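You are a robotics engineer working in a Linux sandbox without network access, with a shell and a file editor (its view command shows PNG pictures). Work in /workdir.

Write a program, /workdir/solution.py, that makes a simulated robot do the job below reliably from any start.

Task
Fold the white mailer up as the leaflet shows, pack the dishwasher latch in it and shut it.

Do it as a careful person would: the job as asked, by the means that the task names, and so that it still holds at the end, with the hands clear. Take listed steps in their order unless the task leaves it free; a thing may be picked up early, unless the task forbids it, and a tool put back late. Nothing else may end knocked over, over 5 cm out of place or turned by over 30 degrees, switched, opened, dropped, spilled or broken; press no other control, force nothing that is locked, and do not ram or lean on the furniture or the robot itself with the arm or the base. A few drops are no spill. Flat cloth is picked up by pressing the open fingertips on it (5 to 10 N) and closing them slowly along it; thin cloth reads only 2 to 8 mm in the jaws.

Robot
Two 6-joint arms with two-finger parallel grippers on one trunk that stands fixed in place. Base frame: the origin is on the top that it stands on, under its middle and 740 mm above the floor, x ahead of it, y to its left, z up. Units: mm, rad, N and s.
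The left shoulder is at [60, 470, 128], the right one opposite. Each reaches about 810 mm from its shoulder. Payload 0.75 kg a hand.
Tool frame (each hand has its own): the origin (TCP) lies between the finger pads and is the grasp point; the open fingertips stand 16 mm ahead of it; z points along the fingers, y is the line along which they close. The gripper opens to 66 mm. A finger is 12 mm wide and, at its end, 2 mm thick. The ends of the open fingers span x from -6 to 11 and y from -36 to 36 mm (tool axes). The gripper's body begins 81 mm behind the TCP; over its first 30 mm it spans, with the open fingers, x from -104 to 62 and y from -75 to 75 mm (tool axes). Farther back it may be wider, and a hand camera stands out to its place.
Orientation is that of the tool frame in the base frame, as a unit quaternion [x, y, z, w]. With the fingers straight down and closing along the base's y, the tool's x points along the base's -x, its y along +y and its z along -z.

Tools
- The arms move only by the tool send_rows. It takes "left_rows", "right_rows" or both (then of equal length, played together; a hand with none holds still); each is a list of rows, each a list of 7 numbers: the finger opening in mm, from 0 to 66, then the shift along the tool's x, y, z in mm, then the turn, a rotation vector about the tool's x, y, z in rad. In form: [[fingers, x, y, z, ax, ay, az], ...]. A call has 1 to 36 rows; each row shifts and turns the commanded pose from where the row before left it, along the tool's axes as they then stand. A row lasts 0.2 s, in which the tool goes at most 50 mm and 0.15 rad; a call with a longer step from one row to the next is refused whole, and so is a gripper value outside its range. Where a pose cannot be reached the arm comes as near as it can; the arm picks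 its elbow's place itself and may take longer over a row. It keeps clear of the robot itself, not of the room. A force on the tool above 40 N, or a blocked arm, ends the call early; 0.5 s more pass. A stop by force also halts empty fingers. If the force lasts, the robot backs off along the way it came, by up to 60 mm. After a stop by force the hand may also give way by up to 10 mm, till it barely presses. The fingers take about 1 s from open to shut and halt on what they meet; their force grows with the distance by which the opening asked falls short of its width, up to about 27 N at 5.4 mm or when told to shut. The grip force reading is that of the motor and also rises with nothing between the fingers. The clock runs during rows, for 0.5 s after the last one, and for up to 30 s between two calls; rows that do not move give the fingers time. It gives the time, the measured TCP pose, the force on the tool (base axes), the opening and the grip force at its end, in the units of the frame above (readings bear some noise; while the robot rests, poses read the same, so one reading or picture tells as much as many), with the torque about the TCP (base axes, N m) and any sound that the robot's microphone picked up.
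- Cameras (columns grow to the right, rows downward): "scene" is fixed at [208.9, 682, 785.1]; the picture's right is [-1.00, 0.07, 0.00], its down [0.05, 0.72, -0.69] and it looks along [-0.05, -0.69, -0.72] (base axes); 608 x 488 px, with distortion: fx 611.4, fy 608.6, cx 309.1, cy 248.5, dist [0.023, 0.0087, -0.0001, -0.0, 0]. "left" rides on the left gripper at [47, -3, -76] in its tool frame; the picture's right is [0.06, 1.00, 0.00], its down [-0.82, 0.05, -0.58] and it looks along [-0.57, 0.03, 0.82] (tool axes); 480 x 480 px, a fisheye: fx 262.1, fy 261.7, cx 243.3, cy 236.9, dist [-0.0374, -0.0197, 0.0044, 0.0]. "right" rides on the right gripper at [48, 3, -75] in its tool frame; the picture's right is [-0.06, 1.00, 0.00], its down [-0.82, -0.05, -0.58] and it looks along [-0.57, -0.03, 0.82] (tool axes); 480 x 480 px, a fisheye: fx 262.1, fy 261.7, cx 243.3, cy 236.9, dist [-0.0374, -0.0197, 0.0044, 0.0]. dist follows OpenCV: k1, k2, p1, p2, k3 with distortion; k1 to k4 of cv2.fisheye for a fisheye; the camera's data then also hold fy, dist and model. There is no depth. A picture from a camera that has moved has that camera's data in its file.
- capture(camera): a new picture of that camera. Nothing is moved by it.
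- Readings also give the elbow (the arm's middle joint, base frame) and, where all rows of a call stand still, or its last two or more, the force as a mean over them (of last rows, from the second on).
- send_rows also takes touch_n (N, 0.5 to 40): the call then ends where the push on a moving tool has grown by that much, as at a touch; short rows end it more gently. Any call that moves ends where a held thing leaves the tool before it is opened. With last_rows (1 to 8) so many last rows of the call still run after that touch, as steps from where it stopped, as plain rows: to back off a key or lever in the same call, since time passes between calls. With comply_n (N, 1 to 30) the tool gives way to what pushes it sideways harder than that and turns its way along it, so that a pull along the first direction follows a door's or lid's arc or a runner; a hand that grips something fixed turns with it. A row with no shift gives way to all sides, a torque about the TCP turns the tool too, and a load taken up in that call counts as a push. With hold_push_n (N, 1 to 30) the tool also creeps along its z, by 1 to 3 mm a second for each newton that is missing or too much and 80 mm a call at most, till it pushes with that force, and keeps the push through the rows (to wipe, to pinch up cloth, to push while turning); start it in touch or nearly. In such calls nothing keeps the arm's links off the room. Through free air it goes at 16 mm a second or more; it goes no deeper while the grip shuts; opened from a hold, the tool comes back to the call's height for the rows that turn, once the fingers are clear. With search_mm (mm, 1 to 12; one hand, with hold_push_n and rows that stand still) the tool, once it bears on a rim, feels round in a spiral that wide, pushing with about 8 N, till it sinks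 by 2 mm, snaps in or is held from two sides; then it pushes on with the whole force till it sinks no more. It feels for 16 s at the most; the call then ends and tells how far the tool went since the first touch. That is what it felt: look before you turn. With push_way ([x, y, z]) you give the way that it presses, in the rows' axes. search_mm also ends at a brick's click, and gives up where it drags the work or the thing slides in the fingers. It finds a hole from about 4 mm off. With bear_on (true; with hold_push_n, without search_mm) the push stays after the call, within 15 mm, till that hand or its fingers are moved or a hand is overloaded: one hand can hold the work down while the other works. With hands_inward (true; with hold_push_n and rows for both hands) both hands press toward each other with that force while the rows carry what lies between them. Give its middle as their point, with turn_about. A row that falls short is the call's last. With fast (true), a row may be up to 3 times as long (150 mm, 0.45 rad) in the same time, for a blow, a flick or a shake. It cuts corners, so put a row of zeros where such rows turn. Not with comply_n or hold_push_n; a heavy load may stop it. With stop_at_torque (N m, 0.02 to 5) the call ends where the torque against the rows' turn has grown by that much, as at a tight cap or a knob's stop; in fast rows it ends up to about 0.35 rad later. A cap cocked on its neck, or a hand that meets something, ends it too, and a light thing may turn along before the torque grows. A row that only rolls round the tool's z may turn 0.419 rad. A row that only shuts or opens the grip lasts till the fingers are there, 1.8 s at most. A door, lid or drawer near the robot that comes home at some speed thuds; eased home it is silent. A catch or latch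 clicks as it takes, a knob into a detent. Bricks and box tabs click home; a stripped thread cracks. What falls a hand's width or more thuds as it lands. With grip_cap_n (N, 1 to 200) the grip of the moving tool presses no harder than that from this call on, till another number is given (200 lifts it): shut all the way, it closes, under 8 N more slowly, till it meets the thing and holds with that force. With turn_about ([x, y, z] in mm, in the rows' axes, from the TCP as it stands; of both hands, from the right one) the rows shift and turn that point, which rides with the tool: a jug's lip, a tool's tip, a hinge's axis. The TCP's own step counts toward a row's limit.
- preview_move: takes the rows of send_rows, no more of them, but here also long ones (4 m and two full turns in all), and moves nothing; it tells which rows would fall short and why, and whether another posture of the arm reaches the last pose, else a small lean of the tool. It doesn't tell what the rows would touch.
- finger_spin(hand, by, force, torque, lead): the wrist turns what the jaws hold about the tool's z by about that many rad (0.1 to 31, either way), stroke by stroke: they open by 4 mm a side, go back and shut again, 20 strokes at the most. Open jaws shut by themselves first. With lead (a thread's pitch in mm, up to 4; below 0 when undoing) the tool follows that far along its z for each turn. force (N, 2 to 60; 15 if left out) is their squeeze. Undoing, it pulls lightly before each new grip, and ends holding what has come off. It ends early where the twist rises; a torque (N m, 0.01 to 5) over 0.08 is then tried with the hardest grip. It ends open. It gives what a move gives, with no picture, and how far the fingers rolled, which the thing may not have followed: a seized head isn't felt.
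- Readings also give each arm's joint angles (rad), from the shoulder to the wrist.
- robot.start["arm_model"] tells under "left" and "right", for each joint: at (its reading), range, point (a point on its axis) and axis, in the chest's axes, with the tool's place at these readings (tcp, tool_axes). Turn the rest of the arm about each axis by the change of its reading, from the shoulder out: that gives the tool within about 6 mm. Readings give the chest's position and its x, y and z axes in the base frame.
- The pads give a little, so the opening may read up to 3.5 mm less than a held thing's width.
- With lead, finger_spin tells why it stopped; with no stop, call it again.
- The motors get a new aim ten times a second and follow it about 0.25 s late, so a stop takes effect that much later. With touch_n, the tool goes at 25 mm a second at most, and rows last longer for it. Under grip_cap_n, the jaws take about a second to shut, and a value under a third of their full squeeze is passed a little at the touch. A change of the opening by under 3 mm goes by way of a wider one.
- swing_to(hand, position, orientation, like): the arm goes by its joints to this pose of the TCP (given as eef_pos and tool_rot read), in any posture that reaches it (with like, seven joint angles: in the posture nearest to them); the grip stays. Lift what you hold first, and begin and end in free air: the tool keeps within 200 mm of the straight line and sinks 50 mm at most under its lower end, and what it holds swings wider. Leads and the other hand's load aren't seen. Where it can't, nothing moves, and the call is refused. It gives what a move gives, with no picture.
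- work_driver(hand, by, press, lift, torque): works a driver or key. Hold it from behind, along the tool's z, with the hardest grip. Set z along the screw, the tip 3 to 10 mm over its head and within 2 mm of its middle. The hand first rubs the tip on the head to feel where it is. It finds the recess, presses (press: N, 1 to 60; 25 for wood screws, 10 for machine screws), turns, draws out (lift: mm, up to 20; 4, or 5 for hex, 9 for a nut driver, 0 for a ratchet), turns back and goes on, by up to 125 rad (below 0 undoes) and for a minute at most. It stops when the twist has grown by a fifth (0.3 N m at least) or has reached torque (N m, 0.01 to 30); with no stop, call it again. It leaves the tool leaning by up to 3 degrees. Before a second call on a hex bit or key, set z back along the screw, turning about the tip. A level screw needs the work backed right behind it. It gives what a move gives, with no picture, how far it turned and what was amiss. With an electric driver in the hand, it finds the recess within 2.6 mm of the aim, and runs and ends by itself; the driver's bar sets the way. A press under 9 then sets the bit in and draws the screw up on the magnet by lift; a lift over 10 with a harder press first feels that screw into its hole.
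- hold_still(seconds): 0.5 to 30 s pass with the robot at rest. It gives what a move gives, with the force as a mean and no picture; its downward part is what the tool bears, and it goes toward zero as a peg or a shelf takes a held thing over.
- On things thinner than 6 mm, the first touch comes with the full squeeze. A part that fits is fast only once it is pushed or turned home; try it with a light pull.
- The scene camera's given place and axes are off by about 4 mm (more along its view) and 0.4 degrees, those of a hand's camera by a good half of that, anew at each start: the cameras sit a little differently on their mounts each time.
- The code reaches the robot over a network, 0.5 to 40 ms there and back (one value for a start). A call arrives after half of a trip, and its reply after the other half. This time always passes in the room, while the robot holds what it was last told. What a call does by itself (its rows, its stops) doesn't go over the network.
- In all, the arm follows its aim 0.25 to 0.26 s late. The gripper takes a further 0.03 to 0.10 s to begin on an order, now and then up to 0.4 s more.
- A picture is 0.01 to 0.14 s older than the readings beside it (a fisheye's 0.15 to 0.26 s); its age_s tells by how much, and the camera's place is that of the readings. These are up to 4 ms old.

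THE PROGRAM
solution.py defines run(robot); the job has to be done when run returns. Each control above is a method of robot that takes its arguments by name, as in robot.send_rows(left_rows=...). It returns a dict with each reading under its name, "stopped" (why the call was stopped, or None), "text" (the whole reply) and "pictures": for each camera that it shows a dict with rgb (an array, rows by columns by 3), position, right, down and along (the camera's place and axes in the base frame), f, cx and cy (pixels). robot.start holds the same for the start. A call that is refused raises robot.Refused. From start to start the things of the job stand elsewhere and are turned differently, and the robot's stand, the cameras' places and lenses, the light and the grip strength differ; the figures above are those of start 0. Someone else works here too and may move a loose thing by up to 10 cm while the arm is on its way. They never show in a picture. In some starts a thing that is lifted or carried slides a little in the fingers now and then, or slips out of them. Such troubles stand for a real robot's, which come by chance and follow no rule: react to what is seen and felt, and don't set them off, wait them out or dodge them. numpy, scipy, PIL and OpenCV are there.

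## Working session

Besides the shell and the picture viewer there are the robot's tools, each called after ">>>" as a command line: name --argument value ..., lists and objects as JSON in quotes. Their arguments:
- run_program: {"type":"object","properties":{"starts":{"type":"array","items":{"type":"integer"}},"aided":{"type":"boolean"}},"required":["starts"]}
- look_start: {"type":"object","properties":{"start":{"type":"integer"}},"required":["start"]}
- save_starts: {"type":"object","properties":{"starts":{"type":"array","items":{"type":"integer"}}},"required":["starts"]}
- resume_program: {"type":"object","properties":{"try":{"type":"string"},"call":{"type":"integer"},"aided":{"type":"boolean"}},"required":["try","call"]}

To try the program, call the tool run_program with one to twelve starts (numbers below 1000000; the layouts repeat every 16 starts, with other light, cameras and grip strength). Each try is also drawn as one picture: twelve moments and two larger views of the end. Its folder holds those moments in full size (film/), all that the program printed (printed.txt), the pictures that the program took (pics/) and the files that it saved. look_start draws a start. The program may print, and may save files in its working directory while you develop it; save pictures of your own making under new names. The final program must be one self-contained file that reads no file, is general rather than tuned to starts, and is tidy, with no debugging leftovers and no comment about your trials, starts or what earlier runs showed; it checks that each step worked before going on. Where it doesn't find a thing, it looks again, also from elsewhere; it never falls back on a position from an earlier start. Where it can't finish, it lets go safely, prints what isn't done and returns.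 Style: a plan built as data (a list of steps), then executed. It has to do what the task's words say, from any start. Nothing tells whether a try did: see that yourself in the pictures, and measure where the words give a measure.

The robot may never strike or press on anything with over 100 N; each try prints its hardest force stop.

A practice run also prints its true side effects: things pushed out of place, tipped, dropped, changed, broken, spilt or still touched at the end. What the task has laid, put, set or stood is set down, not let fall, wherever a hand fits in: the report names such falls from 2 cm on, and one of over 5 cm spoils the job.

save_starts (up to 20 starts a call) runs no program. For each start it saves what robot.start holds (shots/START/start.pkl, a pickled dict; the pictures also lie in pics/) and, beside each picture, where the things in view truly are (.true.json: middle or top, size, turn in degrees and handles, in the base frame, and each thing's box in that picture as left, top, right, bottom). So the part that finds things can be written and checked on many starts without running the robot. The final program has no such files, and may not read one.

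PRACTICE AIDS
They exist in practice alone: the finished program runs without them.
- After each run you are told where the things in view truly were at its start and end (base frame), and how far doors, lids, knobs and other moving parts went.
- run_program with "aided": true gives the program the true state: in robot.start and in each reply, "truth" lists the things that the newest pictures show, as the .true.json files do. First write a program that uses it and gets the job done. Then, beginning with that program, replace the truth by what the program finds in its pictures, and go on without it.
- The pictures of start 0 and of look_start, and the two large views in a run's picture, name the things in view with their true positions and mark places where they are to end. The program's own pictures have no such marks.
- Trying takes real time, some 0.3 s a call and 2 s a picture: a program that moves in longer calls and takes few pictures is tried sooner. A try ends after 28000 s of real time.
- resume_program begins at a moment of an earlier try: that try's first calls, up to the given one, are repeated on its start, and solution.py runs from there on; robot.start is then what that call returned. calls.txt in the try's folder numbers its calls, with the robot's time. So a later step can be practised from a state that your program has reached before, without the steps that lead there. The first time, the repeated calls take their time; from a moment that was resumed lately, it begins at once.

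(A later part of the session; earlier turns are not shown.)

>>> run_program --starts '[0,1,2,5,6,7,8,10,11,12,13,14]' --aided true

```text
start 0: the program ran to its end; ended at 272 s after 177 calls; force stops 0; side effects: none; picture: runs/068_start0/film.png
truly, at the start (base frame, mm): white mailer middle [142.0, -12.0, 2.0], turned 84.0 degrees; dishwasher latch middle [146.0, 270.0, 12.0], turned -144.0 degrees; white mailer inside top [138.0, -11.0, 3.0], turned 84.0 degrees; white mailer front wall middle [223.0, -21.0, 2.0], turned to 0.0 degrees (shut 90.0, open 0.0); white mailer right front ear middle [235.0, 93.0, 2.0], turned to -0.0 degrees (shut 90.0, open 0.0); white mailer right outer wall middle [155.0, 107.0, 2.0], turned to -0.0 degrees (shut 90.0, open 0.0); white mailer left front ear middle [210.0, -134.0, 2.0], turned to -0.0 degrees (shut 90.0, open 0.0); white mailer right wall top middle [159.0, 135.0, 2.0], turned to 0.0 degrees (shut 90.0, open 0.0); white mailer right inner wall middle [162.0, 164.0, 2.0], turned to 0.0 degrees (shut 90.0, open 0.0); white mailer left outer wall middle [129.0, -130.0, 2.0], turned to -0.0 degrees (shut 90.0, open 0.0); white mailer back wall middle [61.0, -2.0, 2.0], turned to -0.0 degrees (shut 90.0, open 0.0); white mailer right back ear middle [75.0, 111.0, 2.0], turned to 0.0 degrees (shut 90.0, open 0.0); white mailer left wall top middle [126.0, -158.0, 2.0], turned to 0.0 degrees (shut 90.0, open 0.0); white mailer left inner wall middle [123.0, -187.0, 2.0], turned to 0.0 degrees (shut 90.0, open 0.0); white mailer left back ear middle [49.0, -117.0, 2.0], turned to 0.0 degrees (shut 90.0, open 0.0); white mailer lid middle [-19.0, 6.0, 2.0], turned to -0.0 degrees (shut 90.0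, open 0.0)
truly, at the end (base frame, mm): white mailer middle [240.0, -163.0, 2.0], turned 86.0 degrees; dishwasher latch middle [81.0, 293.0, 12.0], turned 137.0 degrees; white mailer inside top [236.0, -163.0, 3.0], turned 86.0 degrees; white mailer right front ear middle [310.0, -53.0, 25.0], turned to -12.0 degrees (shut 90.0, open 0.0); white mailer left front ear middle [296.0, -281.0, 25.0], turned to -12.0 degrees (shut 90.0, open 0.0); white mailer right wall top middle [249.0, -16.0, 2.0], turned to 0.5 degrees (shut 90.0, open 0.0); white mailer right inner wall middle [251.0, 13.0, 2.0], turned to -0.0 degrees (shut 90.0, open 0.0); white mailer right outer wall middle [247.0, -44.0, 2.0], turned to 0.1 degrees (shut 90.0, open 0.0); white mailer left wall top middle [230.0, -311.0, 2.0], turned to 0.2 degrees (shut 90.0, open 0.0); white mailer left inner wall middle [229.0, -339.0, 2.0], turned to 0.0 degrees (shut 90.0, open 0.0); white mailer left outer wall middle [232.0, -282.0, 2.0], turned to 0.0 degrees (shut 90.0, open 0.0); white mailer front wall middle [298.0, -167.0, 27.0], turned to 86.7 degrees (shut 90.0, open 0.0); white mailer right back ear middle [167.0, -44.0, 2.0], turned to 0.1 degrees (shut 90.0, open 0.0); white mailer left back ear middle [152.0, -272.0, 2.0], turned to 0.0 degrees (shut 90.0, open 0.0); white mailer back wall middle [158.0, -158.0, 2.0], turned to 0.0 degrees (shut 90.0, open 0.0); white mailer right lid wing middle [83.0, -53.0, 2.0], turned to 0.0 degrees (shut 90.0, open 0.0)
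truly, parts that move: white mailer front wall turns from 90 (shut) to 0 (open) degrees: 0 at the start, 0 to 145.5 on the way, 86.7 at the end; white mailer right front ear turns from 90 (shut) to 0 (open) degrees: -0 at the start, -25.9 to 0.1 on the way, -12 at the end; white mailer right outer wall turns from 90 (shut) to 0 (open) degrees: -0 at the start, -0.1 to 0.1 on the way, 0.1 at the end; white mailer left front ear turns from 90 (shut) to 0 (open) degrees: -0 at the start, -25.9 to 0.1 on the way, -12 at the end; white mailer right wall top turns from 90 (shut) to 0 (open) degrees: 0 at the start, 0 to 0.5 on the way, 0.5 at the end; white mailer right inner wall turns from 90 (shut) to 0 (open) degrees: 0 at the start, 0 to 0 on the way, -0 at the end; white mailer left outer wall turns from 90 (shut) to 0 (open) degrees: -0 at the start, -0 to -0 on the way, 0 at the end; white mailer back wall turns from 90 (shut) to 0 (open) degrees: -0 at the start, -0 to 0.3 on the way, 0 at the end
Trying to slide the blank to the edge of the table: the blank did not come along.

start 1: the program ran to its end; ended at 267 s after 172 calls; force stops 0; side effects: none; picture: runs/068_start1/film.png
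truly, at the start (base frame, mm): white mailer middle [165.0, -120.0, 2.0], turned 101.0 degrees; dishwasher latch middle [149.0, 223.0, 12.0], turned -95.0 degrees; white mailer inside top [161.0, -121.0, 3.0], turned 101.0 degrees; white mailer right front ear middle [223.0, 8.0, 2.0], turned to -0.0 degrees (shut 90.0, open 0.0); white mailer front wall middle [246.0, -105.0, 2.0], turned to 0.0 degrees (shut 90.0, open 0.0); white mailer left front ear middle [266.0, -217.0, 2.0], turned to -0.0 degrees (shut 90.0, open 0.0); white mailer right outer wall middle [143.0, -3.0, 2.0], turned to -0.0 degrees (shut 90.0, open 0.0); white mailer right wall top middle [138.0, 25.0, 2.0], turned to 0.0 degrees (shut 90.0, open 0.0); white mailer right inner wall middle [132.0, 53.0, 2.0], turned to 0.0 degrees (shut 90.0, open 0.0); white mailer left outer wall middle [187.0, -237.0, 2.0], turned to -0.0 degrees (shut 90.0, open 0.0); white mailer left wall top middle [193.0, -265.0, 2.0], turned to 0.0 degrees (shut 90.0, open 0.0); white mailer left inner wall middle [198.0, -293.0, 2.0], turned to 0.0 degrees (shut 90.0, open 0.0); white mailer left back ear middle [107.0, -247.0, 2.0], turned to 0.0 degrees (shut 90.0, open 0.0); white mailer right back ear middle [65.0, -22.0, 2.0], turned to 0.0 degrees (shut 90.0, open 0.0); white mailer back wall middle [85.0, -135.0, 2.0], turned to -0.0 degrees (shut 90.0, open 0.0); white mailer left lid wing middle [23.0, -249.0, 2.0], turned to 0.0 degrees (shut 90.0, open 0.0)
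truly, at the end (base frame, mm): white mailer middle [243.0, -168.0, 2.0], turned 88.0 degrees; dishwasher latch middle [96.0, 290.0, 12.0], turned -49.0 degrees; white mailer inside top [239.0, -168.0, 3.0], turned 88.0 degrees; white mailer left front ear middle [303.0, -284.0, 25.0], turned to -12.4 degrees (shut 90.0, open 0.0); white mailer right front ear middle [310.0, -56.0, 25.0], turned to -12.4 degrees (shut 90.0, open 0.0); white mailer left wall top middle [239.0, -315.0, 2.0], turned to 0.3 degrees (shut 90.0, open 0.0); white mailer right wall top middle [248.0, -20.0, 2.0], turned to 0.5 degrees (shut 90.0, open 0.0); white mailer right inner wall middle [249.0, 8.0, 2.0], turned to -0.0 degrees (shut 90.0, open 0.0); white mailer left inner wall middle [238.0, -344.0, 2.0], turned to -0.0 degrees (shut 90.0, open 0.0); white mailer left outer wall middle [240.0, -287.0, 2.0], turned to 0.0 degrees (shut 90.0, open 0.0); white mailer right outer wall middle [247.0, -49.0, 2.0], turned to 0.0 degrees (shut 90.0, open 0.0); white mailer front wall middle [301.0, -169.0, 27.0], turned to 86.9 degrees (shut 90.0, open 0.0); white mailer right back ear middle [166.0, -51.0, 2.0], turned to 0.1 degrees (shut 90.0, open 0.0); white mailer left back ear middle [159.0, -280.0, 2.0], turned to 0.0 degrees (shut 90.0, open 0.0); white mailer back wall middle [161.0, -165.0, 2.0], turned to 0.0 degrees (shut 90.0, open 0.0); white mailer right lid wing middle [82.0, -62.0, 2.0], turned to 0.0 degrees (shut 90.0, open 0.0)
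truly, parts that move: white mailer right front ear turns from 90 (shut) to 0 (open) degrees: -0 at the start, -26.8 to 0.1 on the way, -12.4 at the end; white mailer front wall turns from 90 (shut) to 0 (open) degrees: 0 at the start, 0 to 145.8 on the way, 86.9 at the end; white mailer left front ear turns from 90 (shut) to 0 (open) degrees: -0 at the start, -26.8 to 0.1 on the way, -12.4 at the end; white mailer right outer wall turns from 90 (shut) to 0 (open) degrees: -0 at the start, -0.1 to 0.1 on the way, 0 at the end; white mailer right wall top turns from 90 (shut) to 0 (open) degrees: 0 at the start, 0 to 0.5 on the way, 0.5 at the end; white mailer right inner wall turns from 90 (shut) to 0 (open) degrees: 0 at the start, 0 to 0 on the way, -0 at the end; white mailer left outer wall turns from 90 (shut) to 0 (open) degrees: -0 at the start, -0 to 0.1 on the way, 0 at the end; white mailer left wall top turns from 90 (shut) to 0 (open) degrees: 0 at the start, 0 to 0.3 on the way, 0.3 at the end
Trying to slide the blank to the edge of the table: the blank did not come along.

start 2: the program ran to its end; ended at 242 s after 147 calls; force stops 0; side effects: none; picture: runs/068_start2/film.png
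truly, at the start (base frame, mm): white mailer middle [227.0, 16.0, 2.0], turned 117.0 degrees; dishwasher latch middle [97.0, 273.0, 12.0], turned -6.0 degrees; white mailer inside top [223.0, 14.0, 3.0], turned 117.0 degrees; white mailer left front ear middle [351.0, -50.0, 2.0], turned to -0.0 degrees (shut 90.0, open 0.0); white mailer left outer wall middle [281.0, -91.0, 2.0], turned to -0.0 degrees (shut 90.0, open 0.0); white mailer left wall top middle [294.0, -116.0, 2.0], turned to 0.0 degrees (shut 90.0, open 0.0); white mailer front wall middle [300.0, 52.0, 2.0], turned to 0.0 degrees (shut 90.0, open 0.0); white mailer left inner wall middle [306.0, -142.0, 2.0], turned to 0.0 degrees (shut 90.0, open 0.0); white mailer left back ear middle [206.0, -123.0, 2.0], turned to 0.0 degrees (shut 90.0, open 0.0); white mailer back wall middle [154.0, -21.0, 2.0], turned to -0.0 degrees (shut 90.0, open 0.0); white mailer right front ear middle [247.0, 154.0, 2.0], turned to -0.0 degrees (shut 90.0, open 0.0); white mailer right outer wall middle [173.0, 122.0, 2.0], turned to -0.0 degrees (shut 90.0, open 0.0); white mailer left lid wing middle [126.0, -148.0, 2.0], turned to 0.0 degrees (shut 90.0, open 0.0); white mailer right wall top middle [160.0, 148.0, 2.0], turned to 0.0 degrees (shut 90.0, open 0.0); white mailer lid middle [82.0, -57.0, 2.0], turned to -0.0 degrees (shut 90.0, open 0.0); white mailer right back ear middle [103.0, 82.0, 2.0], turned to 0.0 degrees (shut 90.0, open 0.0)
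truly, at the end (base frame, mm): white mailer middle [284.0, -159.0, 2.0], turned 89.0 degrees; dishwasher latch middle [97.0, 273.0, 12.0], turned -6.0 degrees; white mailer inside top [280.0, -159.0, 3.0], turned 89.0 degrees; white mailer right front ear middle [348.0, -46.0, 25.0], turned to -10.9 degrees (shut 90.0, open 0.0); white mailer left front ear middle [346.0, -274.0, 25.0], turned to -10.9 degrees (shut 90.0, open 0.0); white mailer right inner wall middle [287.0, 17.0, 2.0], turned to -0.0 degrees (shut 90.0, open 0.0); white mailer right wall top middle [286.0, -12.0, 2.0], turned to 0.3 degrees (shut 90.0, open 0.0); white mailer right outer wall middle [286.0, -40.0, 2.0], turned to 0.0 degrees (shut 90.0, open 0.0); white mailer right back ear middle [205.0, -44.0, 2.0], turned to 0.1 degrees (shut 90.0, open 0.0); white mailer left wall top middle [282.0, -307.0, 2.0], turned to 0.1 degrees (shut 90.0, open 0.0); white mailer left inner wall middle [282.0, -336.0, 2.0], turned to 0.0 degrees (shut 90.0, open 0.0); white mailer left outer wall middle [283.0, -278.0, 2.0], turned to 0.0 degrees (shut 90.0, open 0.0); white mailer front wall middle [342.0, -160.0, 27.0], turned to 86.4 degrees (shut 90.0, open 0.0); white mailer left back ear middle [202.0, -273.0, 2.0], turned to 0.0 degrees (shut 90.0, open 0.0); white mailer right lid wing middle [122.0, -57.0, 2.0], turned to 0.2 degrees (shut 90.0, open 0.0); white mailer back wall middle [202.0, -158.0, 2.0], turned to 0.0 degrees (shut 90.0, open 0.0)
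truly, parts that move: white mailer left front ear turns from 90 (shut) to 0 (open) degrees: -0 at the start, -24.4 to -0 on the way, -10.9 at the end; white mailer left outer wall turns from 90 (shut) to 0 (open) degrees: -0 at the start, -0 to -0 on the way, 0 at the end; white mailer left wall top turns from 90 (shut) to 0 (open) degrees: 0 at the start, 0 to 0.1 on the way, 0.1 at the end; white mailer front wall turns from 90 (shut) to 0 (open) degrees: 0 at the start, 0 to 144.9 on the way, 86.4 at the end; white mailer left inner wall turns from 90 (shut) to 0 (open) degrees: 0 at the start, 0 to 0 on the way, 0 at the end; white mailer left back ear turns from 90 (shut) to 0 (open) degrees: 0 at the start, 0 to 0 on the way, 0 at the end; white mailer back wall turns from 90 (shut) to 0 (open) degrees: -0 at the start, -0 to 0.3 on the way, 0 at the end; white mailer right front ear turns from 90 (shut) to 0 (open) degrees: -0 at the start, -24.4 to 0.1 on the way, -10.9 at the end

start 5: the program ran to its end; ended at 223 s after 139 calls; force stops 0; side effects: none; picture: runs/068_start5/film.png
truly, at the start (base frame, mm): white mailer middle [137.0, -112.0, 2.0], turned 77.0 degrees; dishwasher latch middle [57.0, 242.0, 12.0], turned -146.0 degrees; white mailer inside top [133.0, -111.0, 3.0], turned 77.0 degrees; white mailer right front ear middle [242.0, -19.0, 2.0], turned to -0.0 degrees (shut 90.0, open 0.0); white mailer right inner wall middle [177.0, 60.0, 2.0], turned to 0.0 degrees (shut 90.0, open 0.0); white mailer right wall top middle [171.0, 32.0, 2.0], turned to 0.0 degrees (shut 90.0, open 0.0); white mailer right outer wall middle [164.0, 4.0, 2.0], turned to -0.0 degrees (shut 90.0, open 0.0); white mailer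 left front ear middle [190.0, -242.0, 2.0], turned to -0.0 degrees (shut 90.0, open 0.0); white mailer front wall middle [217.0, -130.0, 2.0], turned to 0.0 degrees (shut 90.0, open 0.0); white mailer right back ear middle [85.0, 18.0, 2.0], turned to 0.0 degrees (shut 90.0, open 0.0); white mailer left outer wall middle [110.0, -228.0, 2.0], turned to -0.0 degrees (shut 90.0, open 0.0); white mailer left wall top middle [104.0, -256.0, 2.0], turned to 0.0 degrees (shut 90.0, open 0.0); white mailer left inner wall middle [97.0, -283.0, 2.0], turned to 0.0 degrees (shut 90.0, open 0.0); white mailer left back ear middle [33.0, -205.0, 2.0], turned to 0.0 degrees (shut 90.0, open 0.0); white mailer back wall middle [57.0, -93.0, 2.0], turned to -0.0 degrees (shut 90.0, open 0.0); white mailer lid middle [-21.0, -75.0, 2.0], turned to -0.0 degrees (shut 90.0, open 0.0)
truly, at the end (base frame, mm): white mailer middle [235.0, -159.0, 2.0], turned 89.0 degrees; dishwasher latch middle [57.0, 242.0, 12.0], turned -146.0 degrees; white mailer inside top [231.0, -159.0, 3.0], turned 89.0 degrees; white mailer left front ear middle [296.0, -274.0, 25.0], turned to -12.4 degrees (shut 90.0, open 0.0); white mailer right front ear middle [301.0, -46.0, 25.0], turned to -12.4 degrees (shut 90.0, open 0.0); white mailer right wall top middle [239.0, -11.0, 2.0], turned to 0.5 degrees (shut 90.0, open 0.0); white mailer right inner wall middle [240.0, 17.0, 2.0], turned to 0.1 degrees (shut 90.0, open 0.0); white mailer left wall top middle [232.0, -306.0, 2.0], turned to 0.4 degrees (shut 90.0, open 0.0); white mailer right outer wall middle [238.0, -40.0, 2.0], turned to 0.0 degrees (shut 90.0, open 0.0); white mailer left inner wall middle [231.0, -335.0, 2.0], turned to -0.0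 degrees (shut 90.0, open 0.0); white mailer left outer wall middle [232.0, -278.0, 2.0], turned to 0.0 degrees (shut 90.0, open 0.0); white mailer front wall middle [293.0, -160.0, 27.0], turned to 86.9 degrees (shut 90.0, open 0.0); white mailer right back ear middle [158.0, -42.0, 2.0], turned to 0.1 degrees (shut 90.0, open 0.0); white mailer left back ear middle [152.0, -271.0, 2.0], turned to 0.1 degrees (shut 90.0, open 0.0); white mailer back wall middle [153.0, -157.0, 2.0], turned to 0.0 degrees (shut 90.0, open 0.0); white mailer right lid wing middle [74.0, -54.0, 2.0], turned to 0.0 degrees (shut 90.0, open 0.0)
truly, parts that move: white mailer right front ear turns from 90 (shut) to 0 (open) degrees: -0 at the start, -26.6 to 0.1 on the way, -12.4 at the end; white mailer right inner wall turns from 90 (shut) to 0 (open) degrees: 0 at the start, 0 to 0.1 on the way, 0.1 at the end; white mailer right wall top turns from 90 (shut) to 0 (open) degrees: 0 at the start, 0 to 0.5 on the way, 0.5 at the end; white mailer right outer wall turns from 90 (shut) to 0 (open) degrees: -0 at the start, -0 to -0 on the way, 0 at the end; white mailer left front ear turns from 90 (shut) to 0 (open) degrees: -0 at the start, -26.6 to 0.1 on the way, -12.4 at the end; white mailer front wall turns from 90 (shut) to 0 (open) degrees: 0 at the start, 0 to 145.7 on the way, 86.9 at the end; white mailer right back ear turns from 90 (shut) to 0 (open) degrees: 0 at the start, 0 to 0.1 on the way, 0.1 at the end; white mailer left outer wall turns from 90 (shut) to 0 (open) degrees: -0 at the start, -0 to -0 on the way, 0 at the end

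start 6: the program ran to its end; ended at 269 s after 172 calls; force stops 0; side effects: none; picture: runs/068_start6/film.png
truly, at the start (base frame, mm): white mailer middle [151.0, -111.0, 2.0], turned 111.0 degrees; dishwasher latch middle [170.0, 201.0, 12.0], turned -95.0 degrees; white mailer inside top [147.0, -113.0, 3.0], turned 111.0 degrees; white mailer right front ear middle [186.0, 24.0, 2.0], turned to -0.0 degrees (shut 90.0, open 0.0); white mailer front wall middle [228.0, -83.0, 2.0], turned to 0.0 degrees (shut 90.0, open 0.0); white mailer right outer wall middle [109.0, 0.0, 2.0], turned to -0.0 degrees (shut 90.0, open 0.0); white mailer right wall top middle [99.0, 27.0, 2.0], turned to 0.0 degrees (shut 90.0, open 0.0); white mailer left front ear middle [267.0, -190.0, 2.0], turned to -0.0 degrees (shut 90.0, open 0.0); white mailer right inner wall middle [89.0, 54.0, 2.0], turned to 0.0 degrees (shut 90.0, open 0.0); white mailer left inner wall middle [213.0, -276.0, 2.0], turned to 0.0 degrees (shut 90.0, open 0.0); white mailer left wall top middle [203.0, -250.0, 2.0], turned to 0.0 degrees (shut 90.0, open 0.0); white mailer left outer wall middle [193.0, -223.0, 2.0], turned to -0.0 degrees (shut 90.0, open 0.0); white mailer right back ear middle [35.0, -32.0, 2.0], turned to 0.0 degrees (shut 90.0, open 0.0); white mailer back wall middle [74.0, -140.0, 2.0], turned to -0.0 degrees (shut 90.0, open 0.0); white mailer left back ear middle [116.0, -247.0, 2.0], turned to 0.0 degrees (shut 90.0, open 0.0)
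truly, at the end (base frame, mm): white mailer middle [242.0, -169.0, 2.0], turned 90.0 degrees; dishwasher latch middle [92.0, 286.0, 12.0], turned -41.0 degrees; white mailer inside top [238.0, -169.0, 3.0], turned 90.0 degrees; white mailer right front ear middle [305.0, -55.0, 25.0], turned to -11.7 degrees (shut 90.0, open 0.0); white mailer left front ear middle [305.0, -283.0, 25.0], turned to -11.7 degrees (shut 90.0, open 0.0); white mailer right wall top middle [242.0, -21.0, 2.0], turned to 0.1 degrees (shut 90.0, open 0.0); white mailer right inner wall middle [242.0, 7.0, 2.0], turned to 0.0 degrees (shut 90.0, open 0.0); white mailer left wall top middle [242.0, -317.0, 2.0], turned to 0.1 degrees (shut 90.0, open 0.0); white mailer right outer wall middle [242.0, -50.0, 2.0], turned to 0.1 degrees (shut 90.0, open 0.0); white mailer left inner wall middle [242.0, -345.0, 2.0], turned to 0.0 degrees (shut 90.0, open 0.0); white mailer left outer wall middle [242.0, -288.0, 2.0], turned to 0.0 degrees (shut 90.0, open 0.0); white mailer front wall middle [300.0, -169.0, 27.0], turned to 86.6 degrees (shut 90.0, open 0.0); white mailer right back ear middle [161.0, -55.0, 2.0], turned to 0.1 degrees (shut 90.0, open 0.0); white mailer left back ear middle [161.0, -284.0, 2.0], turned to 0.0 degrees (shut 90.0, open 0.0); white mailer back wall middle [160.0, -169.0, 2.0], turned to 0.0 degrees (shut 90.0, open 0.0); white mailer right lid wing middle [78.0, -69.0, 2.0], turned to 0.0 degrees (shut 90.0, open 0.0)
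truly, parts that move: white mailer right front ear turns from 90 (shut) to 0 (open) degrees: -0 at the start, -25.4 to 0.1 on the way, -11.7 at the end; white mailer front wall turns from 90 (shut) to 0 (open) degrees: 0 at the start, 0 to 145.3 on the way, 86.6 at the end; white mailer right outer wall turns from 90 (shut) to 0 (open) degrees: -0 at the start, -0.1 to 0.1 on the way, 0.1 at the end; white mailer right wall top turns from 90 (shut) to 0 (open) degrees: 0 at the start, 0 to 0.2 on the way, 0.1 at the end; white mailer left front ear turns from 90 (shut) to 0 (open) degrees: -0 at the start, -25.4 to -0 on the way, -11.7 at the end; white mailer right inner wall turns from 90 (shut) to 0 (open) degrees: 0 at the start, 0 to 0 on the way, 0 at the end; white mailer left inner wall turns from 90 (shut) to 0 (open) degrees: 0 at the start, 0 to 0 on the way, 0 at the end; white mailer left wall top turns from 90 (shut) to 0 (open) degrees: 0 at the start, 0 to 0.1 on the way, 0.1 at the end
Trying to slide the blank to the edge of the table: the blank did not come along.

start 7: the program ran to its end; ended at 221 s after 139 calls; force stops 0; side effects: none; picture: runs/068_start7/film.png
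truly, at the start (base frame, mm): white mailer middle [196.0, -85.0, 2.0], turned 66.0 degrees; dishwasher latch middle [11.0, 198.0, 12.0], turned -119.0 degrees; white mailer inside top [192.0, -84.0, 3.0], turned 66.0 degrees; white mailer right inner wall middle [267.0, 76.0, 2.0], turned to 0.0 degrees (shut 90.0, open 0.0); white mailer right wall top middle [256.0, 50.0, 2.0], turned to 0.0 degrees (shut 90.0, open 0.0); white mailer right front ear middle [316.0, -13.0, 2.0], turned to -0.0 degrees (shut 90.0, open 0.0); white mailer right outer wall middle [244.0, 24.0, 2.0], turned to -0.0 degrees (shut 90.0, open 0.0); white mailer right back ear middle [168.0, 52.0, 2.0], turned to 0.0 degrees (shut 90.0, open 0.0); white mailer front wall middle [271.0, -118.0, 2.0], turned to 0.0 degrees (shut 90.0, open 0.0); white mailer left front ear middle [224.0, -223.0, 2.0], turned to -0.0 degrees (shut 90.0, open 0.0); white mailer left outer wall middle [148.0, -194.0, 2.0], turned to -0.0 degrees (shut 90.0, open 0.0); white mailer left wall top middle [136.0, -221.0, 2.0], turned to 0.0 degrees (shut 90.0, open 0.0); white mailer left inner wall middle [125.0, -247.0, 2.0], turned to 0.0 degrees (shut 90.0, open 0.0); white mailer right lid wing middle [86.0, 73.0, 2.0], turned to 0.0 degrees (shut 90.0, open 0.0); white mailer back wall middle [121.0, -52.0, 2.0], turned to -0.0 degrees (shut 90.0, open 0.0); white mailer left back ear middle [76.0, -158.0, 2.0], turned to 0.0 degrees (shut 90.0, open 0.0)
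truly, at the end (base frame, mm): white mailer middle [245.0, -154.0, 2.0], turned 85.0 degrees; dishwasher latch middle [11.0, 198.0, 12.0], turned -119.0 degrees; white mailer inside top [241.0, -153.0, 3.0], turned 85.0 degrees; white mailer left front ear middle [298.0, -273.0, 25.0], turned to -13.2 degrees (shut 90.0, open 0.0); white mailer right front ear middle [319.0, -46.0, 25.0], turned to -13.2 degrees (shut 90.0, open 0.0); white mailer right wall top middle [259.0, -6.0, 2.0], turned to 0.2 degrees (shut 90.0, open 0.0); white mailer right inner wall middle [261.0, 22.0, 2.0], turned to 0.0 degrees (shut 90.0, open 0.0); white mailer right outer wall middle [256.0, -35.0, 2.0], turned to 0.0 degrees (shut 90.0, open 0.0); white mailer left wall top middle [232.0, -301.0, 2.0], turned to 0.3 degrees (shut 90.0, open 0.0); white mailer left outer wall middle [234.0, -272.0, 2.0], turned to 0.0 degrees (shut 90.0, open 0.0); white mailer left inner wall middle [229.0, -329.0, 2.0], turned to -0.0 degrees (shut 90.0, open 0.0); white mailer front wall middle [303.0, -159.0, 27.0], turned to 87.1 degrees (shut 90.0, open 0.0); white mailer right back ear middle [175.0, -32.0, 2.0], turned to 0.1 degrees (shut 90.0, open 0.0); white mailer left back ear middle [154.0, -260.0, 2.0], turned to 0.0 degrees (shut 90.0, open 0.0); white mailer back wall middle [164.0, -146.0, 2.0], turned to 0.0 degrees (shut 90.0, open 0.0); white mailer right lid wing middle [91.0, -39.0, 2.0], turned to 0.0 degrees (shut 90.0, open 0.0)
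truly, parts that move: white mailer right inner wall turns from 90 (shut) to 0 (open) degrees: 0 at the start, 0 to 0 on the way, 0 at the end; white mailer right wall top turns from 90 (shut) to 0 (open) degrees: 0 at the start, 0 to 0.2 on the way, 0.2 at the end; white mailer right front ear turns from 90 (shut) to 0 (open) degrees: -0 at the start, -27.7 to -0 on the way, -13.2 at the end; white mailer right outer wall turns from 90 (shut) to 0 (open) degrees: -0 at the start, -0 to -0 on the way, 0 at the end; white mailer right back ear turns from 90 (shut) to 0 (open) degrees: 0 at the start, 0 to 0.1 on the way, 0.1 at the end; white mailer front wall turns from 90 (shut) to 0 (open) degrees: 0 at the start, 0 to 146.1 on the way, 87.1 at the end; white mailer left front ear turns from 90 (shut) to 0 (open) degrees: -0 at the start, -27.7 to 0.1 on the way, -13.2 at the end; white mailer left outer wall turns from 90 (shut) to 0 (open) degrees: -0 at the start, -0 to -0 on the way, 0 at the end

start 8: the program ran to its end; ended at 264 s after 169 calls; force stops 0; side effects: none; picture: runs/068_start8/film.png
truly, at the start (base frame, mm): white mailer middle [117.0, -155.0, 2.0], turned 81.0 degrees; dishwasher latch middle [155.0, 166.0, 12.0], turned -10.0 degrees; white mailer inside top [113.0, -154.0, 3.0], turned 81.0 degrees; white mailer left front ear middle [178.0, -281.0, 2.0], turned to -0.0 degrees (shut 90.0, open 0.0); white mailer left inner wall middle [89.0, -329.0, 2.0], turned to 0.0 degrees (shut 90.0, open 0.0); white mailer left wall top middle [93.0, -301.0, 2.0], turned to 0.0 degrees (shut 90.0, open 0.0); white mailer left outer wall middle [98.0, -272.0, 2.0], turned to -0.0 degrees (shut 90.0, open 0.0);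 white mailer front wall middle [198.0, -168.0, 2.0], turned to 0.0 degrees (shut 90.0, open 0.0); white mailer left back ear middle [19.0, -255.0, 2.0], turned to 0.0 degrees (shut 90.0, open 0.0); white mailer right front ear middle [215.0, -55.0, 2.0], turned to -0.0 degrees (shut 90.0, open 0.0); white mailer back wall middle [36.0, -142.0, 2.0], turned to -0.0 degrees (shut 90.0, open 0.0)
truly, at the end (base frame, mm): white mailer middle [200.0, -168.0, 2.0], turned 88.0 degrees; dishwasher latch middle [87.0, 286.0, 12.0], turned -45.0 degrees; white mailer inside top [196.0, -168.0, 3.0], turned 88.0 degrees; white mailer right front ear middle [267.0, -56.0, 25.0], turned to -12.3 degrees (shut 90.0, open 0.0); white mailer left front ear middle [259.0, -284.0, 25.0], turned to -12.3 degrees (shut 90.0, open 0.0); white mailer right wall top middle [206.0, -20.0, 2.0], turned to 0.4 degrees (shut 90.0, open 0.0); white mailer right inner wall middle [207.0, 8.0, 2.0], turned to -0.0 degrees (shut 90.0, open 0.0); white mailer right outer wall middle [205.0, -49.0, 2.0], turned to 0.1 degrees (shut 90.0, open 0.0); white mailer left wall top middle [195.0, -316.0, 2.0], turned to -0.0 degrees (shut 90.0, open 0.0); white mailer left inner wall middle [194.0, -344.0, 2.0], turned to -0.0 degrees (shut 90.0, open 0.0); white mailer left outer wall middle [196.0, -287.0, 2.0], turned to 0.0 degrees (shut 90.0, open 0.0); white mailer front wall middle [258.0, -170.0, 27.0], turned to 86.8 degrees (shut 90.0, open 0.0); white mailer right back ear middle [124.0, -51.0, 2.0], turned to 0.2 degrees (shut 90.0, open 0.0); white mailer left back ear middle [115.0, -280.0, 2.0], turned to 0.0 degrees (shut 90.0, open 0.0); white mailer back wall middle [118.0, -165.0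, 2.0], turned to 0.0 degrees (shut 90.0, open 0.0); white mailer right lid wing middle [40.0, -62.0, 2.0], turned to 0.0 degrees (shut 90.0, open 0.0)
truly, parts that move: white mailer left front ear turns from 90 (shut) to 0 (open) degrees: -0 at the start, -26.4 to 0.1 on the way, -12.3 at the end; white mailer left inner wall turns from 90 (shut) to 0 (open) degrees: 0 at the start, 0 to 0 on the way, -0 at the end; white mailer left wall top turns from 90 (shut) to 0 (open) degrees: 0 at the start, 0 to 0 on the way, -0 at the end; white mailer left outer wall turns from 90 (shut) to 0 (open) degrees: -0 at the start, -0 to 0.1 on the way, 0 at the end; white mailer front wall turns from 90 (shut) to 0 (open) degrees: 0 at the start, 0 to 145.6 on the way, 86.8 at the end; white mailer left back ear turns from 90 (shut) to 0 (open) degrees: 0 at the start, 0 to 0 on the way, 0 at the end; white mailer right front ear turns from 90 (shut) to 0 (open) degrees: -0 at the start, -26.4 to -0 on the way, -12.3 at the end; white mailer back wall turns from 90 (shut) to 0 (open) degrees: -0 at the start, -0 to 0.2 on the way, 0 at the end
Trying to slide the blank to the edge of the table: the blank did not come along.

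start 10: the program ran to its end; ended at 223 s after 139 calls; force stops 0; side effects: none; picture: runs/068_start10/film.png
truly, at the start (base frame, mm): white mailer middle [192.0, -127.0, 2.0], turned 83.0 degrees; dishwasher latch middle [75.0, 308.0, 12.0], turned 117.0 degrees; white mailer inside top [188.0, -126.0, 3.0], turned 83.0 degrees; white mailer left front ear middle [257.0, -251.0, 2.0], turned to -0.0 degrees (shut 90.0, open 0.0); white mailer right front ear middle [287.0, -24.0, 2.0], turned to -0.0 degrees (shut 90.0, open 0.0); white mailer front wall middle [273.0, -137.0, 2.0], turned to 0.0 degrees (shut 90.0, open 0.0); white mailer right inner wall middle [215.0, 48.0, 2.0], turned to 0.0 degrees (shut 90.0, open 0.0); white mailer right wall top middle [211.0, 20.0, 2.0], turned to 0.0 degrees (shut 90.0, open 0.0); white mailer right outer wall middle [207.0, -9.0, 2.0], turned to -0.0 degrees (shut 90.0, open 0.0); white mailer left outer wall middle [177.0, -245.0, 2.0], turned to -0.0 degrees (shut 90.0, open 0.0); white mailer left wall top middle [173.0, -274.0, 2.0], turned to 0.0 degrees (shut 90.0, open 0.0); white mailer left inner wall middle [169.0, -302.0, 2.0], turned to 0.0 degrees (shut 90.0, open 0.0); white mailer right back ear middle [127.0, -3.0, 2.0], turned to 0.0 degrees (shut 90.0, open 0.0); white mailer left back ear middle [97.0, -230.0, 2.0], turned to 0.0 degrees (shut 90.0, open 0.0); white mailer back wall middle [110.0, -116.0, 2.0], turned to -0.0 degrees (shut 90.0, open 0.0); white mailer left lid wing middle [16.0, -205.0, 2.0], turned to 0.0 degrees (shut 90.0, open 0.0)
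truly, at the end (base frame, mm): white mailer middle [240.0, -161.0, 2.0], turned 88.0 degrees; dishwasher latch middle [75.0, 308.0, 12.0], turned 117.0 degrees; white mailer inside top [236.0, -161.0, 3.0], turned 88.0 degrees; white mailer left front ear middle [299.0, -277.0, 25.0], turned to -10.0 degrees (shut 90.0, open 0.0); white mailer right front ear middle [306.0, -49.0, 25.0], turned to -10.0 degrees (shut 90.0, open 0.0); white mailer right wall top middle [244.0, -13.0, 2.0], turned to 0.2 degrees (shut 90.0, open 0.0); white mailer right inner wall middle [245.0, 15.0, 2.0], turned to -0.0 degrees (shut 90.0, open 0.0); white mailer right outer wall middle [243.0, -42.0, 2.0], turned to 0.1 degrees (shut 90.0, open 0.0); white mailer left wall top middle [236.0, -309.0, 2.0], turned to 0.2 degrees (shut 90.0, open 0.0); white mailer left inner wall middle [235.0, -337.0, 2.0], turned to -0.0 degrees (shut 90.0, open 0.0); white mailer left outer wall middle [236.0, -280.0, 2.0], turned to 0.0 degrees (shut 90.0, open 0.0); white mailer front wall middle [298.0, -163.0, 27.0], turned to 86.0 degrees (shut 90.0, open 0.0); white mailer right back ear middle [163.0, -44.0, 2.0], turned to 0.1 degrees (shut 90.0, open 0.0); white mailer left back ear middle [156.0, -273.0, 2.0], turned to 0.0 degrees (shut 90.0, open 0.0); white mailer back wall middle [158.0, -159.0, 2.0], turned to 0.0 degrees (shut 90.0, open 0.0); white mailer right lid wing middle [79.0, -56.0, 2.0], turned to 0.0 degrees (shut 90.0, open 0.0)
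truly, parts that move: white mailer left front ear turns from 90 (shut) to 0 (open) degrees: -0 at the start, -22.8 to -0 on the way, -10 at the end; white mailer right front ear turns from 90 (shut) to 0 (open) degrees: -0 at the start, -22.8 to -0 on the way, -10 at the end; white mailer front wall turns from 90 (shut) to 0 (open) degrees: 0 at the start, 0 to 144.3 on the way, 86 at the end; white mailer right inner wall turns from 90 (shut) to 0 (open) degrees: 0 at the start, 0 to 0 on the way, -0 at the end; white mailer right wall top turns from 90 (shut) to 0 (open) degrees: 0 at the start, 0 to 0.2 on the way, 0.2 at the end; white mailer right outer wall turns from 90 (shut) to 0 (open) degrees: -0 at the start, -0 to 0.1 on the way, 0.1 at the end; white mailer left outer wall turns from 90 (shut) to 0 (open) degrees: -0 at the start, -0 to -0 on the way, 0 at the end; white mailer left wall top turns from 90 (shut) to 0 (open) degrees: 0 at the start, 0 to 0.2 on the way, 0.2 at the end

start 11: the program ran to its end; ended at 268 s after 166 calls; force stops 1, the hardest at 42 N; side effects: none; picture: runs/068_start11/film.png
truly, at the start (base frame, mm): white mailer middle [200.0, -152.0, 2.0], turned 57.0 degrees; dishwasher latch middle [194.0, 173.0, 12.0], turned -146.0 degrees; white mailer inside top [197.0, -150.0, 3.0], turned 57.0 degrees; white mailer right inner wall middle [295.0, -4.0, 2.0], turned to 0.0 degrees (shut 90.0, open 0.0); white mailer right wall top middle [280.0, -27.0, 2.0], turned to 0.0 degrees (shut 90.0, open 0.0); white mailer right outer wall middle [264.0, -52.0, 2.0], turned to -0.0 degrees (shut 90.0, open 0.0); white mailer right front ear middle [330.0, -99.0, 2.0], turned to -0.0 degrees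 (shut 90.0, open 0.0); white mailer right back ear middle [194.0, -12.0, 2.0], turned to 0.0 degrees (shut 90.0, open 0.0); white mailer right lid wing middle [116.0, 21.0, 2.0], turned to 0.0 degrees (shut 90.0, open 0.0); white mailer front wall middle [269.0, -196.0, 2.0], turned to 0.0 degrees (shut 90.0, open 0.0); white mailer back wall middle [131.0, -108.0, 2.0], turned to -0.0 degrees (shut 90.0, open 0.0); white mailer left front ear middle [206.0, -292.0, 2.0], turned to -0.0 degrees (shut 90.0, open 0.0); white mailer lid middle [63.0, -64.0, 2.0], turned to -0.0 degrees (shut 90.0, open 0.0); white mailer left outer wall middle [136.0, -252.0, 2.0], turned to -0.0 degrees (shut 90.0, open 0.0); white mailer left wall top middle [120.0, -276.0, 2.0], turned to 0.0 degrees (shut 90.0, open 0.0); white mailer left inner wall middle [105.0, -300.0, 2.0], turned to 0.0 degrees (shut 90.0, open 0.0)
truly, at the end (base frame, mm): white mailer middle [275.0, -165.0, 2.0], turned 83.0 degrees; dishwasher latch middle [90.0, 287.0, 12.0], turned 134.0 degrees; white mailer inside top [271.0, -165.0, 3.0], turned 83.0 degrees; white mailer right front ear middle [353.0, -61.0, 25.0], turned to -13.0 degrees (shut 90.0, open 0.0); white mailer left front ear middle [323.0, -287.0, 25.0], turned to -13.0 degrees (shut 90.0, open 0.0); white mailer right inner wall middle [298.0, 9.0, 2.0], turned to -0.0 degrees (shut 90.0, open 0.0); white mailer right wall top middle [294.0, -19.0, 2.0], turned to 0.3 degrees (shut 90.0, open 0.0); white mailer right outer wall middle [290.0, -47.0, 2.0], turned to 0.1 degrees (shut 90.0, open 0.0); white mailer right back ear middle [210.0, -41.0, 2.0], turned to 0.3 degrees (shut 90.0, open 0.0); white mailer left wall top middle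 [256.0, -312.0, 2.0], turned to 0.1 degrees (shut 90.0, open 0.0); white mailer left outer wall middle [260.0, -283.0, 2.0], turned to 0.0 degrees (shut 90.0, open 0.0); white mailer left inner wall middle [252.0, -340.0, 2.0], turned to 0.0 degrees (shut 90.0, open 0.0); white mailer front wall middle [332.0, -173.0, 27.0], turned to 87.1 degrees (shut 90.0, open 0.0); white mailer right lid wing middle [125.0, -45.0, 2.0], turned to 0.1 degrees (shut 90.0, open 0.0); white mailer left back ear middle [180.0, -269.0, 2.0], turned to 0.1 degrees (shut 90.0, open 0.0); white mailer back wall middle [194.0, -155.0, 2.0], turned to 0.0 degrees (shut 90.0, open 0.0)
truly, parts that move: white mailer right inner wall turns from 90 (shut) to 0 (open) degrees: 0 at the start, 0 to 0 on the way, -0 at the end; white mailer right wall top turns from 90 (shut) to 0 (open) degrees: 0 at the start, 0 to 0.3 on the way, 0.3 at the end; white mailer right outer wall turns from 90 (shut) to 0 (open) degrees: -0 at the start, -0.1 to 0.1 on the way, 0.1 at the end; white mailer right front ear turns from 90 (shut) to 0 (open) degrees: -0 at the start, -27.5 to -0 on the way, -13 at the end; white mailer right back ear turns from 90 (shut) to 0 (open) degrees: 0 at the start, 0 to 0.3 on the way, 0.3 at the end; white mailer right lid wing turns from 90 (shut) to 0 (open) degrees: 0 at the start, 0 to 0.2 on the way, 0.1 at the end; white mailer front wall turns from 90 (shut) to 0 (open) degrees: 0 at the start, 0 to 146 on the way, 87.1 at the end; white mailer back wall turns from 90 (shut) to 0 (open) degrees: -0 at the start, -0 to 0.2 on the way, 0 at the end
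Trying to put the latch aside: the move was stopped: stopped in row 8 (left hand): the force on the tool passed its limit at 42 N (the readings are from after the stop); the commanded pose is now the measured one.

start 12: the program ran to its end; ended at 263 s after 166 calls; force stops 0; side effects: none; picture: runs/068_start12/film.png
truly, at the start (base frame, mm): white mailer middle [130.0, -202.0, 2.0], turned 102.0 degrees; dishwasher latch middle [60.0, 148.0, 12.0], turned 100.0 degrees; white mailer inside top [126.0, -203.0, 3.0], turned 102.0 degrees; white mailer right front ear middle [185.0, -74.0, 2.0], turned to -0.0 degrees (shut 90.0, open 0.0); white mailer front wall middle [210.0, -185.0, 2.0], turned to 0.0 degrees (shut 90.0, open 0.0); white mailer right wall top middle [99.0, -58.0, 2.0], turned to 0.0 degrees (shut 90.0, open 0.0); white mailer right inner wall middle [93.0, -30.0, 2.0], turned to 0.0 degrees (shut 90.0, open 0.0); white mailer left front ear middle [233.0, -298.0, 2.0], turned to -0.0 degrees (shut 90.0, open 0.0); white mailer right outer wall middle [105.0, -86.0, 2.0], turned to -0.0 degrees (shut 90.0, open 0.0); white mailer left inner wall middle [167.0, -375.0, 2.0], turned to 0.0 degrees (shut 90.0, open 0.0); white mailer left wall top middle [161.0, -347.0, 2.0], turned to 0.0 degrees (shut 90.0, open 0.0); white mailer left outer wall middle [155.0, -319.0, 2.0], turned to -0.0 degrees (shut 90.0, open 0.0); white mailer left back ear middle [75.0, -331.0, 2.0], turned to 0.0 degrees (shut 90.0, open 0.0); white mailer right back ear middle [27.0, -107.0, 2.0], turned to 0.0 degrees (shut 90.0, open 0.0); white mailer back wall middle [50.0, -220.0, 2.0], turned to -0.0 degrees (shut 90.0, open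 0.0); white mailer left lid wing middle [-10.0, -335.0, 2.0], turned to 0.0 degrees (shut 90.0, open 0.0)
truly, at the end (base frame, mm): white mailer middle [203.0, -167.0, 2.0], turned 91.0 degrees; dishwasher latch middle [85.0, 291.0, 12.0], turned 134.0 degrees; white mailer inside top [199.0, -167.0, 3.0], turned 91.0 degrees; white mailer right front ear middle [265.0, -53.0, 25.0], turned to -12.6 degrees (shut 90.0, open 0.0); white mailer left front ear middle [267.0, -281.0, 25.0], turned to -12.6 degrees (shut 90.0, open 0.0); white mailer right wall top middle [202.0, -19.0, 2.0], turned to -0.3 degrees (shut 90.0, open 0.0); white mailer right inner wall middle [201.0, 9.0, 2.0], turned to 0.4 degrees (shut 90.0, open 0.0); white mailer right outer wall middle [202.0, -48.0, 2.0], turned to 0.1 degrees (shut 90.0, open 0.0); white mailer left wall top middle [205.0, -315.0, 2.0], turned to -0.0 degrees (shut 90.0, open 0.0); white mailer left inner wall middle [205.0, -343.0, 2.0], turned to -0.0 degrees (shut 90.0, open 0.0); white mailer left outer wall middle [204.0, -286.0, 2.0], turned to 0.0 degrees (shut 90.0, open 0.0); white mailer front wall middle [261.0, -167.0, 27.0], turned to 87.0 degrees (shut 90.0, open 0.0); white mailer right back ear middle [121.0, -54.0, 2.0], turned to 0.1 degrees (shut 90.0, open 0.0); white mailer left back ear middle [124.0, -283.0, 2.0], turned to 0.0 degrees (shut 90.0, open 0.0); white mailer back wall middle [121.0, -168.0, 2.0], turned to 0.0 degrees (shut 90.0, open 0.0); white mailer right lid wing middle [38.0, -69.0, 2.0], turned to 0.1 degrees (shut 90.0, open 0.0)
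truly, parts that move: white mailer right front ear turns from 90 (shut) to 0 (open) degrees: -0 at the start, -26.9 to -0 on the way, -12.6 at the end; white mailer front wall turns from 90 (shut) to 0 (open) degrees: 0 at the start, 0 to 145.8 on the way, 87 at the end; white mailer right wall top turns from 90 (shut) to 0 (open) degrees: 0 at the start, -0.3 to 0 on the way, -0.3 at the end; white mailer right inner wall turns from 90 (shut) to 0 (open) degrees: 0 at the start, 0 to 0.4 on the way, 0.4 at the end; white mailer left front ear turns from 90 (shut) to 0 (open) degrees: -0 at the start, -26.9 to -0 on the way, -12.6 at the end; white mailer right outer wall turns from 90 (shut) to 0 (open) degrees: -0 at the start, -0 to 0.1 on the way, 0.1 at the end; white mailer left inner wall turns from 90 (shut) to 0 (open) degrees: 0 at the start, 0 to 0 on the way, -0 at the end; white mailer left wall top turns from 90 (shut) to 0 (open) degrees: 0 at the start, 0 to 0 on the way, -0 at the end
Trying to slide the blank to the edge of the table: the blank did not come along.

start 13: the program ran to its end; ended at 241 s after 147 calls; force stops 0; side effects: none; picture: runs/068_start13/film.png
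truly, at the start (base frame, mm): white mailer middle [202.0, -15.0, 2.0], turned 125.0 degrees; dishwasher latch middle [105.0, 213.0, 12.0], turned -47.0 degrees; white mailer inside top [198.0, -18.0, 3.0], turned 125.0 degrees; white mailer left front ear middle [333.0, -63.0, 2.0], turned to -0.0 degrees (shut 90.0, open 0.0); white mailer left outer wall middle [270.0, -113.0, 2.0], turned to -0.0 degrees (shut 90.0, open 0.0); white mailer front wall middle [269.0, 31.0, 2.0], turned to 0.0 degrees (shut 90.0, open 0.0); white mailer left wall top middle [286.0, -137.0, 2.0], turned to 0.0 degrees (shut 90.0, open 0.0); white mailer left inner wall middle [302.0, -160.0, 2.0], turned to 0.0 degrees (shut 90.0, open 0.0); white mailer left back ear middle [201.0, -156.0, 2.0], turned to 0.0 degrees (shut 90.0, open 0.0); white mailer back wall middle [134.0, -62.0, 2.0], turned to -0.0 degrees (shut 90.0, open 0.0); white mailer right front ear middle [203.0, 125.0, 2.0], turned to -0.0 degrees (shut 90.0, open 0.0); white mailer right outer wall middle [134.0, 82.0, 2.0], turned to -0.0 degrees (shut 90.0, open 0.0); white mailer left lid wing middle [124.0, -192.0, 2.0], turned to 0.0 degrees (shut 90.0, open 0.0); white mailer right wall top middle [117.0, 106.0, 2.0], turned to 0.0 degrees (shut 90.0, open 0.0); white mailer lid middle [68.0, -108.0, 2.0], turned to -0.0 degrees (shut 90.0, open 0.0); white mailer right inner wall middle [101.0, 129.0, 2.0], turned to 0.0 degrees (shut 90.0, open 0.0)
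truly, at the end (base frame, mm): white mailer middle [281.0, -159.0, 2.0], turned 92.0 degrees; dishwasher latch middle [105.0, 213.0, 12.0], turned -47.0 degrees; white mailer inside top [277.0, -159.0, 3.0], turned 92.0 degrees; white mailer right front ear middle [339.0, -42.0, 25.0], turned to -9.4 degrees (shut 90.0, open 0.0); white mailer left front ear middle [348.0, -271.0, 25.0], turned to -9.4 degrees (shut 90.0, open 0.0); white mailer right inner wall middle [274.0, 17.0, 2.0], turned to -0.0 degrees (shut 90.0, open 0.0); white mailer right wall top middle [275.0, -11.0, 2.0], turned to 0.3 degrees (shut 90.0, open 0.0); white mailer right outer wall middle [276.0, -40.0, 2.0], turned to 0.0 degrees (shut 90.0, open 0.0); white mailer left wall top middle [287.0, -307.0, 2.0], turned to 0.1 degrees (shut 90.0, open 0.0); white mailer left inner wall middle [288.0, -335.0, 2.0], turned to 0.0 degrees (shut 90.0, open 0.0); white mailer left outer wall middle [285.0, -278.0, 2.0], turned to 0.0 degrees (shut 90.0, open 0.0); white mailer right back ear middle [196.0, -48.0, 2.0], turned to 0.1 degrees (shut 90.0, open 0.0); white mailer front wall middle [339.0, -157.0, 27.0], turned to 85.8 degrees (shut 90.0, open 0.0); white mailer left back ear middle [205.0, -277.0, 2.0], turned to 0.0 degrees (shut 90.0, open 0.0); white mailer right lid wing middle [113.0, -65.0, 2.0], turned to 0.1 degrees (shut 90.0, open 0.0); white mailer back wall middle [199.0, -162.0, 2.0], turned to 0.0 degrees (shut 90.0, open 0.0)
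truly, parts that move: white mailer left front ear turns from 90 (shut) to 0 (open) degrees: -0 at the start, -21.7 to 0.1 on the way, -9.4 at the end; white mailer left outer wall turns from 90 (shut) to 0 (open) degrees: -0 at the start, -0 to -0 on the way, 0 at the end; white mailer front wall turns from 90 (shut) to 0 (open) degrees: 0 at the start, 0 to 143.9 on the way, 85.8 at the end; white mailer left wall top turns from 90 (shut) to 0 (open) degrees: 0 at the start, 0 to 0.1 on the way, 0.1 at the end; white mailer left inner wall turns from 90 (shut) to 0 (open) degrees: 0 at the start, 0 to 0 on the way, 0 at the end; white mailer left back ear turns from 90 (shut) to 0 (open) degrees: 0 at the start, 0 to 0 on the way, 0 at the end; white mailer back wall turns from 90 (shut) to 0 (open) degrees: -0 at the start, -0 to 0.3 on the way, 0 at the end; white mailer right front ear turns from 90 (shut) to 0 (open) degrees: -0 at the start, -21.7 to 0.2 on the way, -9.4 at the end

start 14: the program ran to its end; ended at 255 s after 153 calls; force stops 0; side effects: none; picture: runs/068_start14/film.png
truly, at the start (base frame, mm): white mailer middle [275.0, -146.0, 2.0], turned 82.0 degrees; dishwasher latch middle [162.0, 182.0, 12.0], turned -111.0 degrees; white mailer inside top [271.0, -145.0, 3.0], turned 82.0 degrees; white mailer right inner wall middle [299.0, 29.0, 2.0], turned to 0.0 degrees (shut 90.0, open 0.0); white mailer right wall top middle [295.0, 1.0, 2.0], turned to 0.0 degrees (shut 90.0, open 0.0); white mailer right outer wall middle [291.0, -28.0, 2.0], turned to -0.0 degrees (shut 90.0, open 0.0); white mailer right front ear middle [370.0, -43.0, 2.0], turned to -0.0 degrees (shut 90.0, open 0.0); white mailer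 right back ear middle [210.0, -21.0, 2.0], turned to 0.0 degrees (shut 90.0, open 0.0); white mailer front wall middle [356.0, -157.0, 2.0], turned to -0.0 degrees (shut 90.0, open 0.0); white mailer left outer wall middle [259.0, -264.0, 2.0], turned to -0.0 degrees (shut 90.0, open 0.0); white mailer right lid wing middle [126.0, -24.0, 2.0], turned to 0.0 degrees (shut 90.0, open 0.0); white mailer left front ear middle [339.0, -270.0, 2.0], turned to -0.0 degrees (shut 90.0, open 0.0); white mailer back wall middle [193.0, -135.0, 2.0], turned to -0.0 degrees (shut 90.0, open 0.0); white mailer left wall top middle [255.0, -292.0, 2.0], turned to 0.0 degrees (shut 90.0, open 0.0); white mailer left back ear middle [179.0, -248.0, 2.0], turned to 0.0 degrees (shut 90.0, open 0.0); white mailer left inner wall middle [251.0, -320.0, 2.0], turned to 0.0 degrees (shut 90.0, open 0.0)
truly, at the end (base frame, mm): white mailer middle [284.0, -160.0, 2.0], turned 85.0 degrees; dishwasher latch middle [88.0, 288.0, 12.0], turned -47.0 degrees; white mailer inside top [280.0, -159.0, 3.0], turned 85.0 degrees; white mailer right front ear middle [356.0, -51.0, 25.0], turned to -9.9 degrees (shut 90.0, open 0.0); white mailer right inner wall middle [299.0, 16.0, 2.0], turned to -0.0 degrees (shut 90.0, open 0.0); white mailer left front ear middle [337.0, -279.0, 25.0], turned to -9.9 degrees (shut 90.0, open 0.0); white mailer right wall top middle [296.0, -12.0, 2.0], turned to 0.4 degrees (shut 90.0, open 0.0); white mailer right outer wall middle [294.0, -41.0, 2.0], turned to 0.1 degrees (shut 90.0, open 0.0); white mailer right back ear middle [213.0, -39.0, 2.0], turned to 0.1 degrees (shut 90.0, open 0.0); white mailer left wall top middle [272.0, -307.0, 2.0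], turned to 0.0 degrees (shut 90.0, open 0.0); white mailer left outer wall middle [274.0, -278.0, 2.0], turned to 0.0 degrees (shut 90.0, open 0.0); white mailer left inner wall middle [269.0, -335.0, 2.0], turned to 0.0 degrees (shut 90.0, open 0.0); white mailer front wall middle [342.0, -164.0, 27.0], turned to 86.0 degrees (shut 90.0, open 0.0); white mailer right lid wing middle [129.0, -46.0, 2.0], turned to 0.0 degrees (shut 90.0, open 0.0); white mailer left back ear middle [194.0, -267.0, 2.0], turned to 0.0 degrees (shut 90.0, open 0.0); white mailer back wall middle [202.0, -153.0, 2.0], turned to 0.0 degrees (shut 90.0, open 0.0)
truly, parts that move: white mailer right inner wall turns from 90 (shut) to 0 (open) degrees: 0 at the start, 0 to 0 on the way, -0 at the end; white mailer right wall top turns from 90 (shut) to 0 (open) degrees: 0 at the start, 0 to 0.4 on the way, 0.4 at the end; white mailer right outer wall turns from 90 (shut) to 0 (open) degrees: -0 at the start, -0.1 to 0.1 on the way, 0.1 at the end; white mailer right front ear turns from 90 (shut) to 0 (open) degrees: -0 at the start, -22.5 to -0 on the way, -9.9 at the end; white mailer right back ear turns from 90 (shut) to 0 (open) degrees: 0 at the start, 0 to 0.1 on the way, 0.1 at the end; white mailer front wall turns from 90 (shut) to 0 (open) degrees: -0 at the start, -0 to 144.2 on the way, 86 at the end; white mailer left outer wall turns from 90 (shut) to 0 (open) degrees: -0 at the start, -0 to -0 on the way, 0 at the end; white mailer right lid wing turns from 90 (shut) to 0 (open) degrees: 0 at the start, 0 to 0 on the way, 0 at the end
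```

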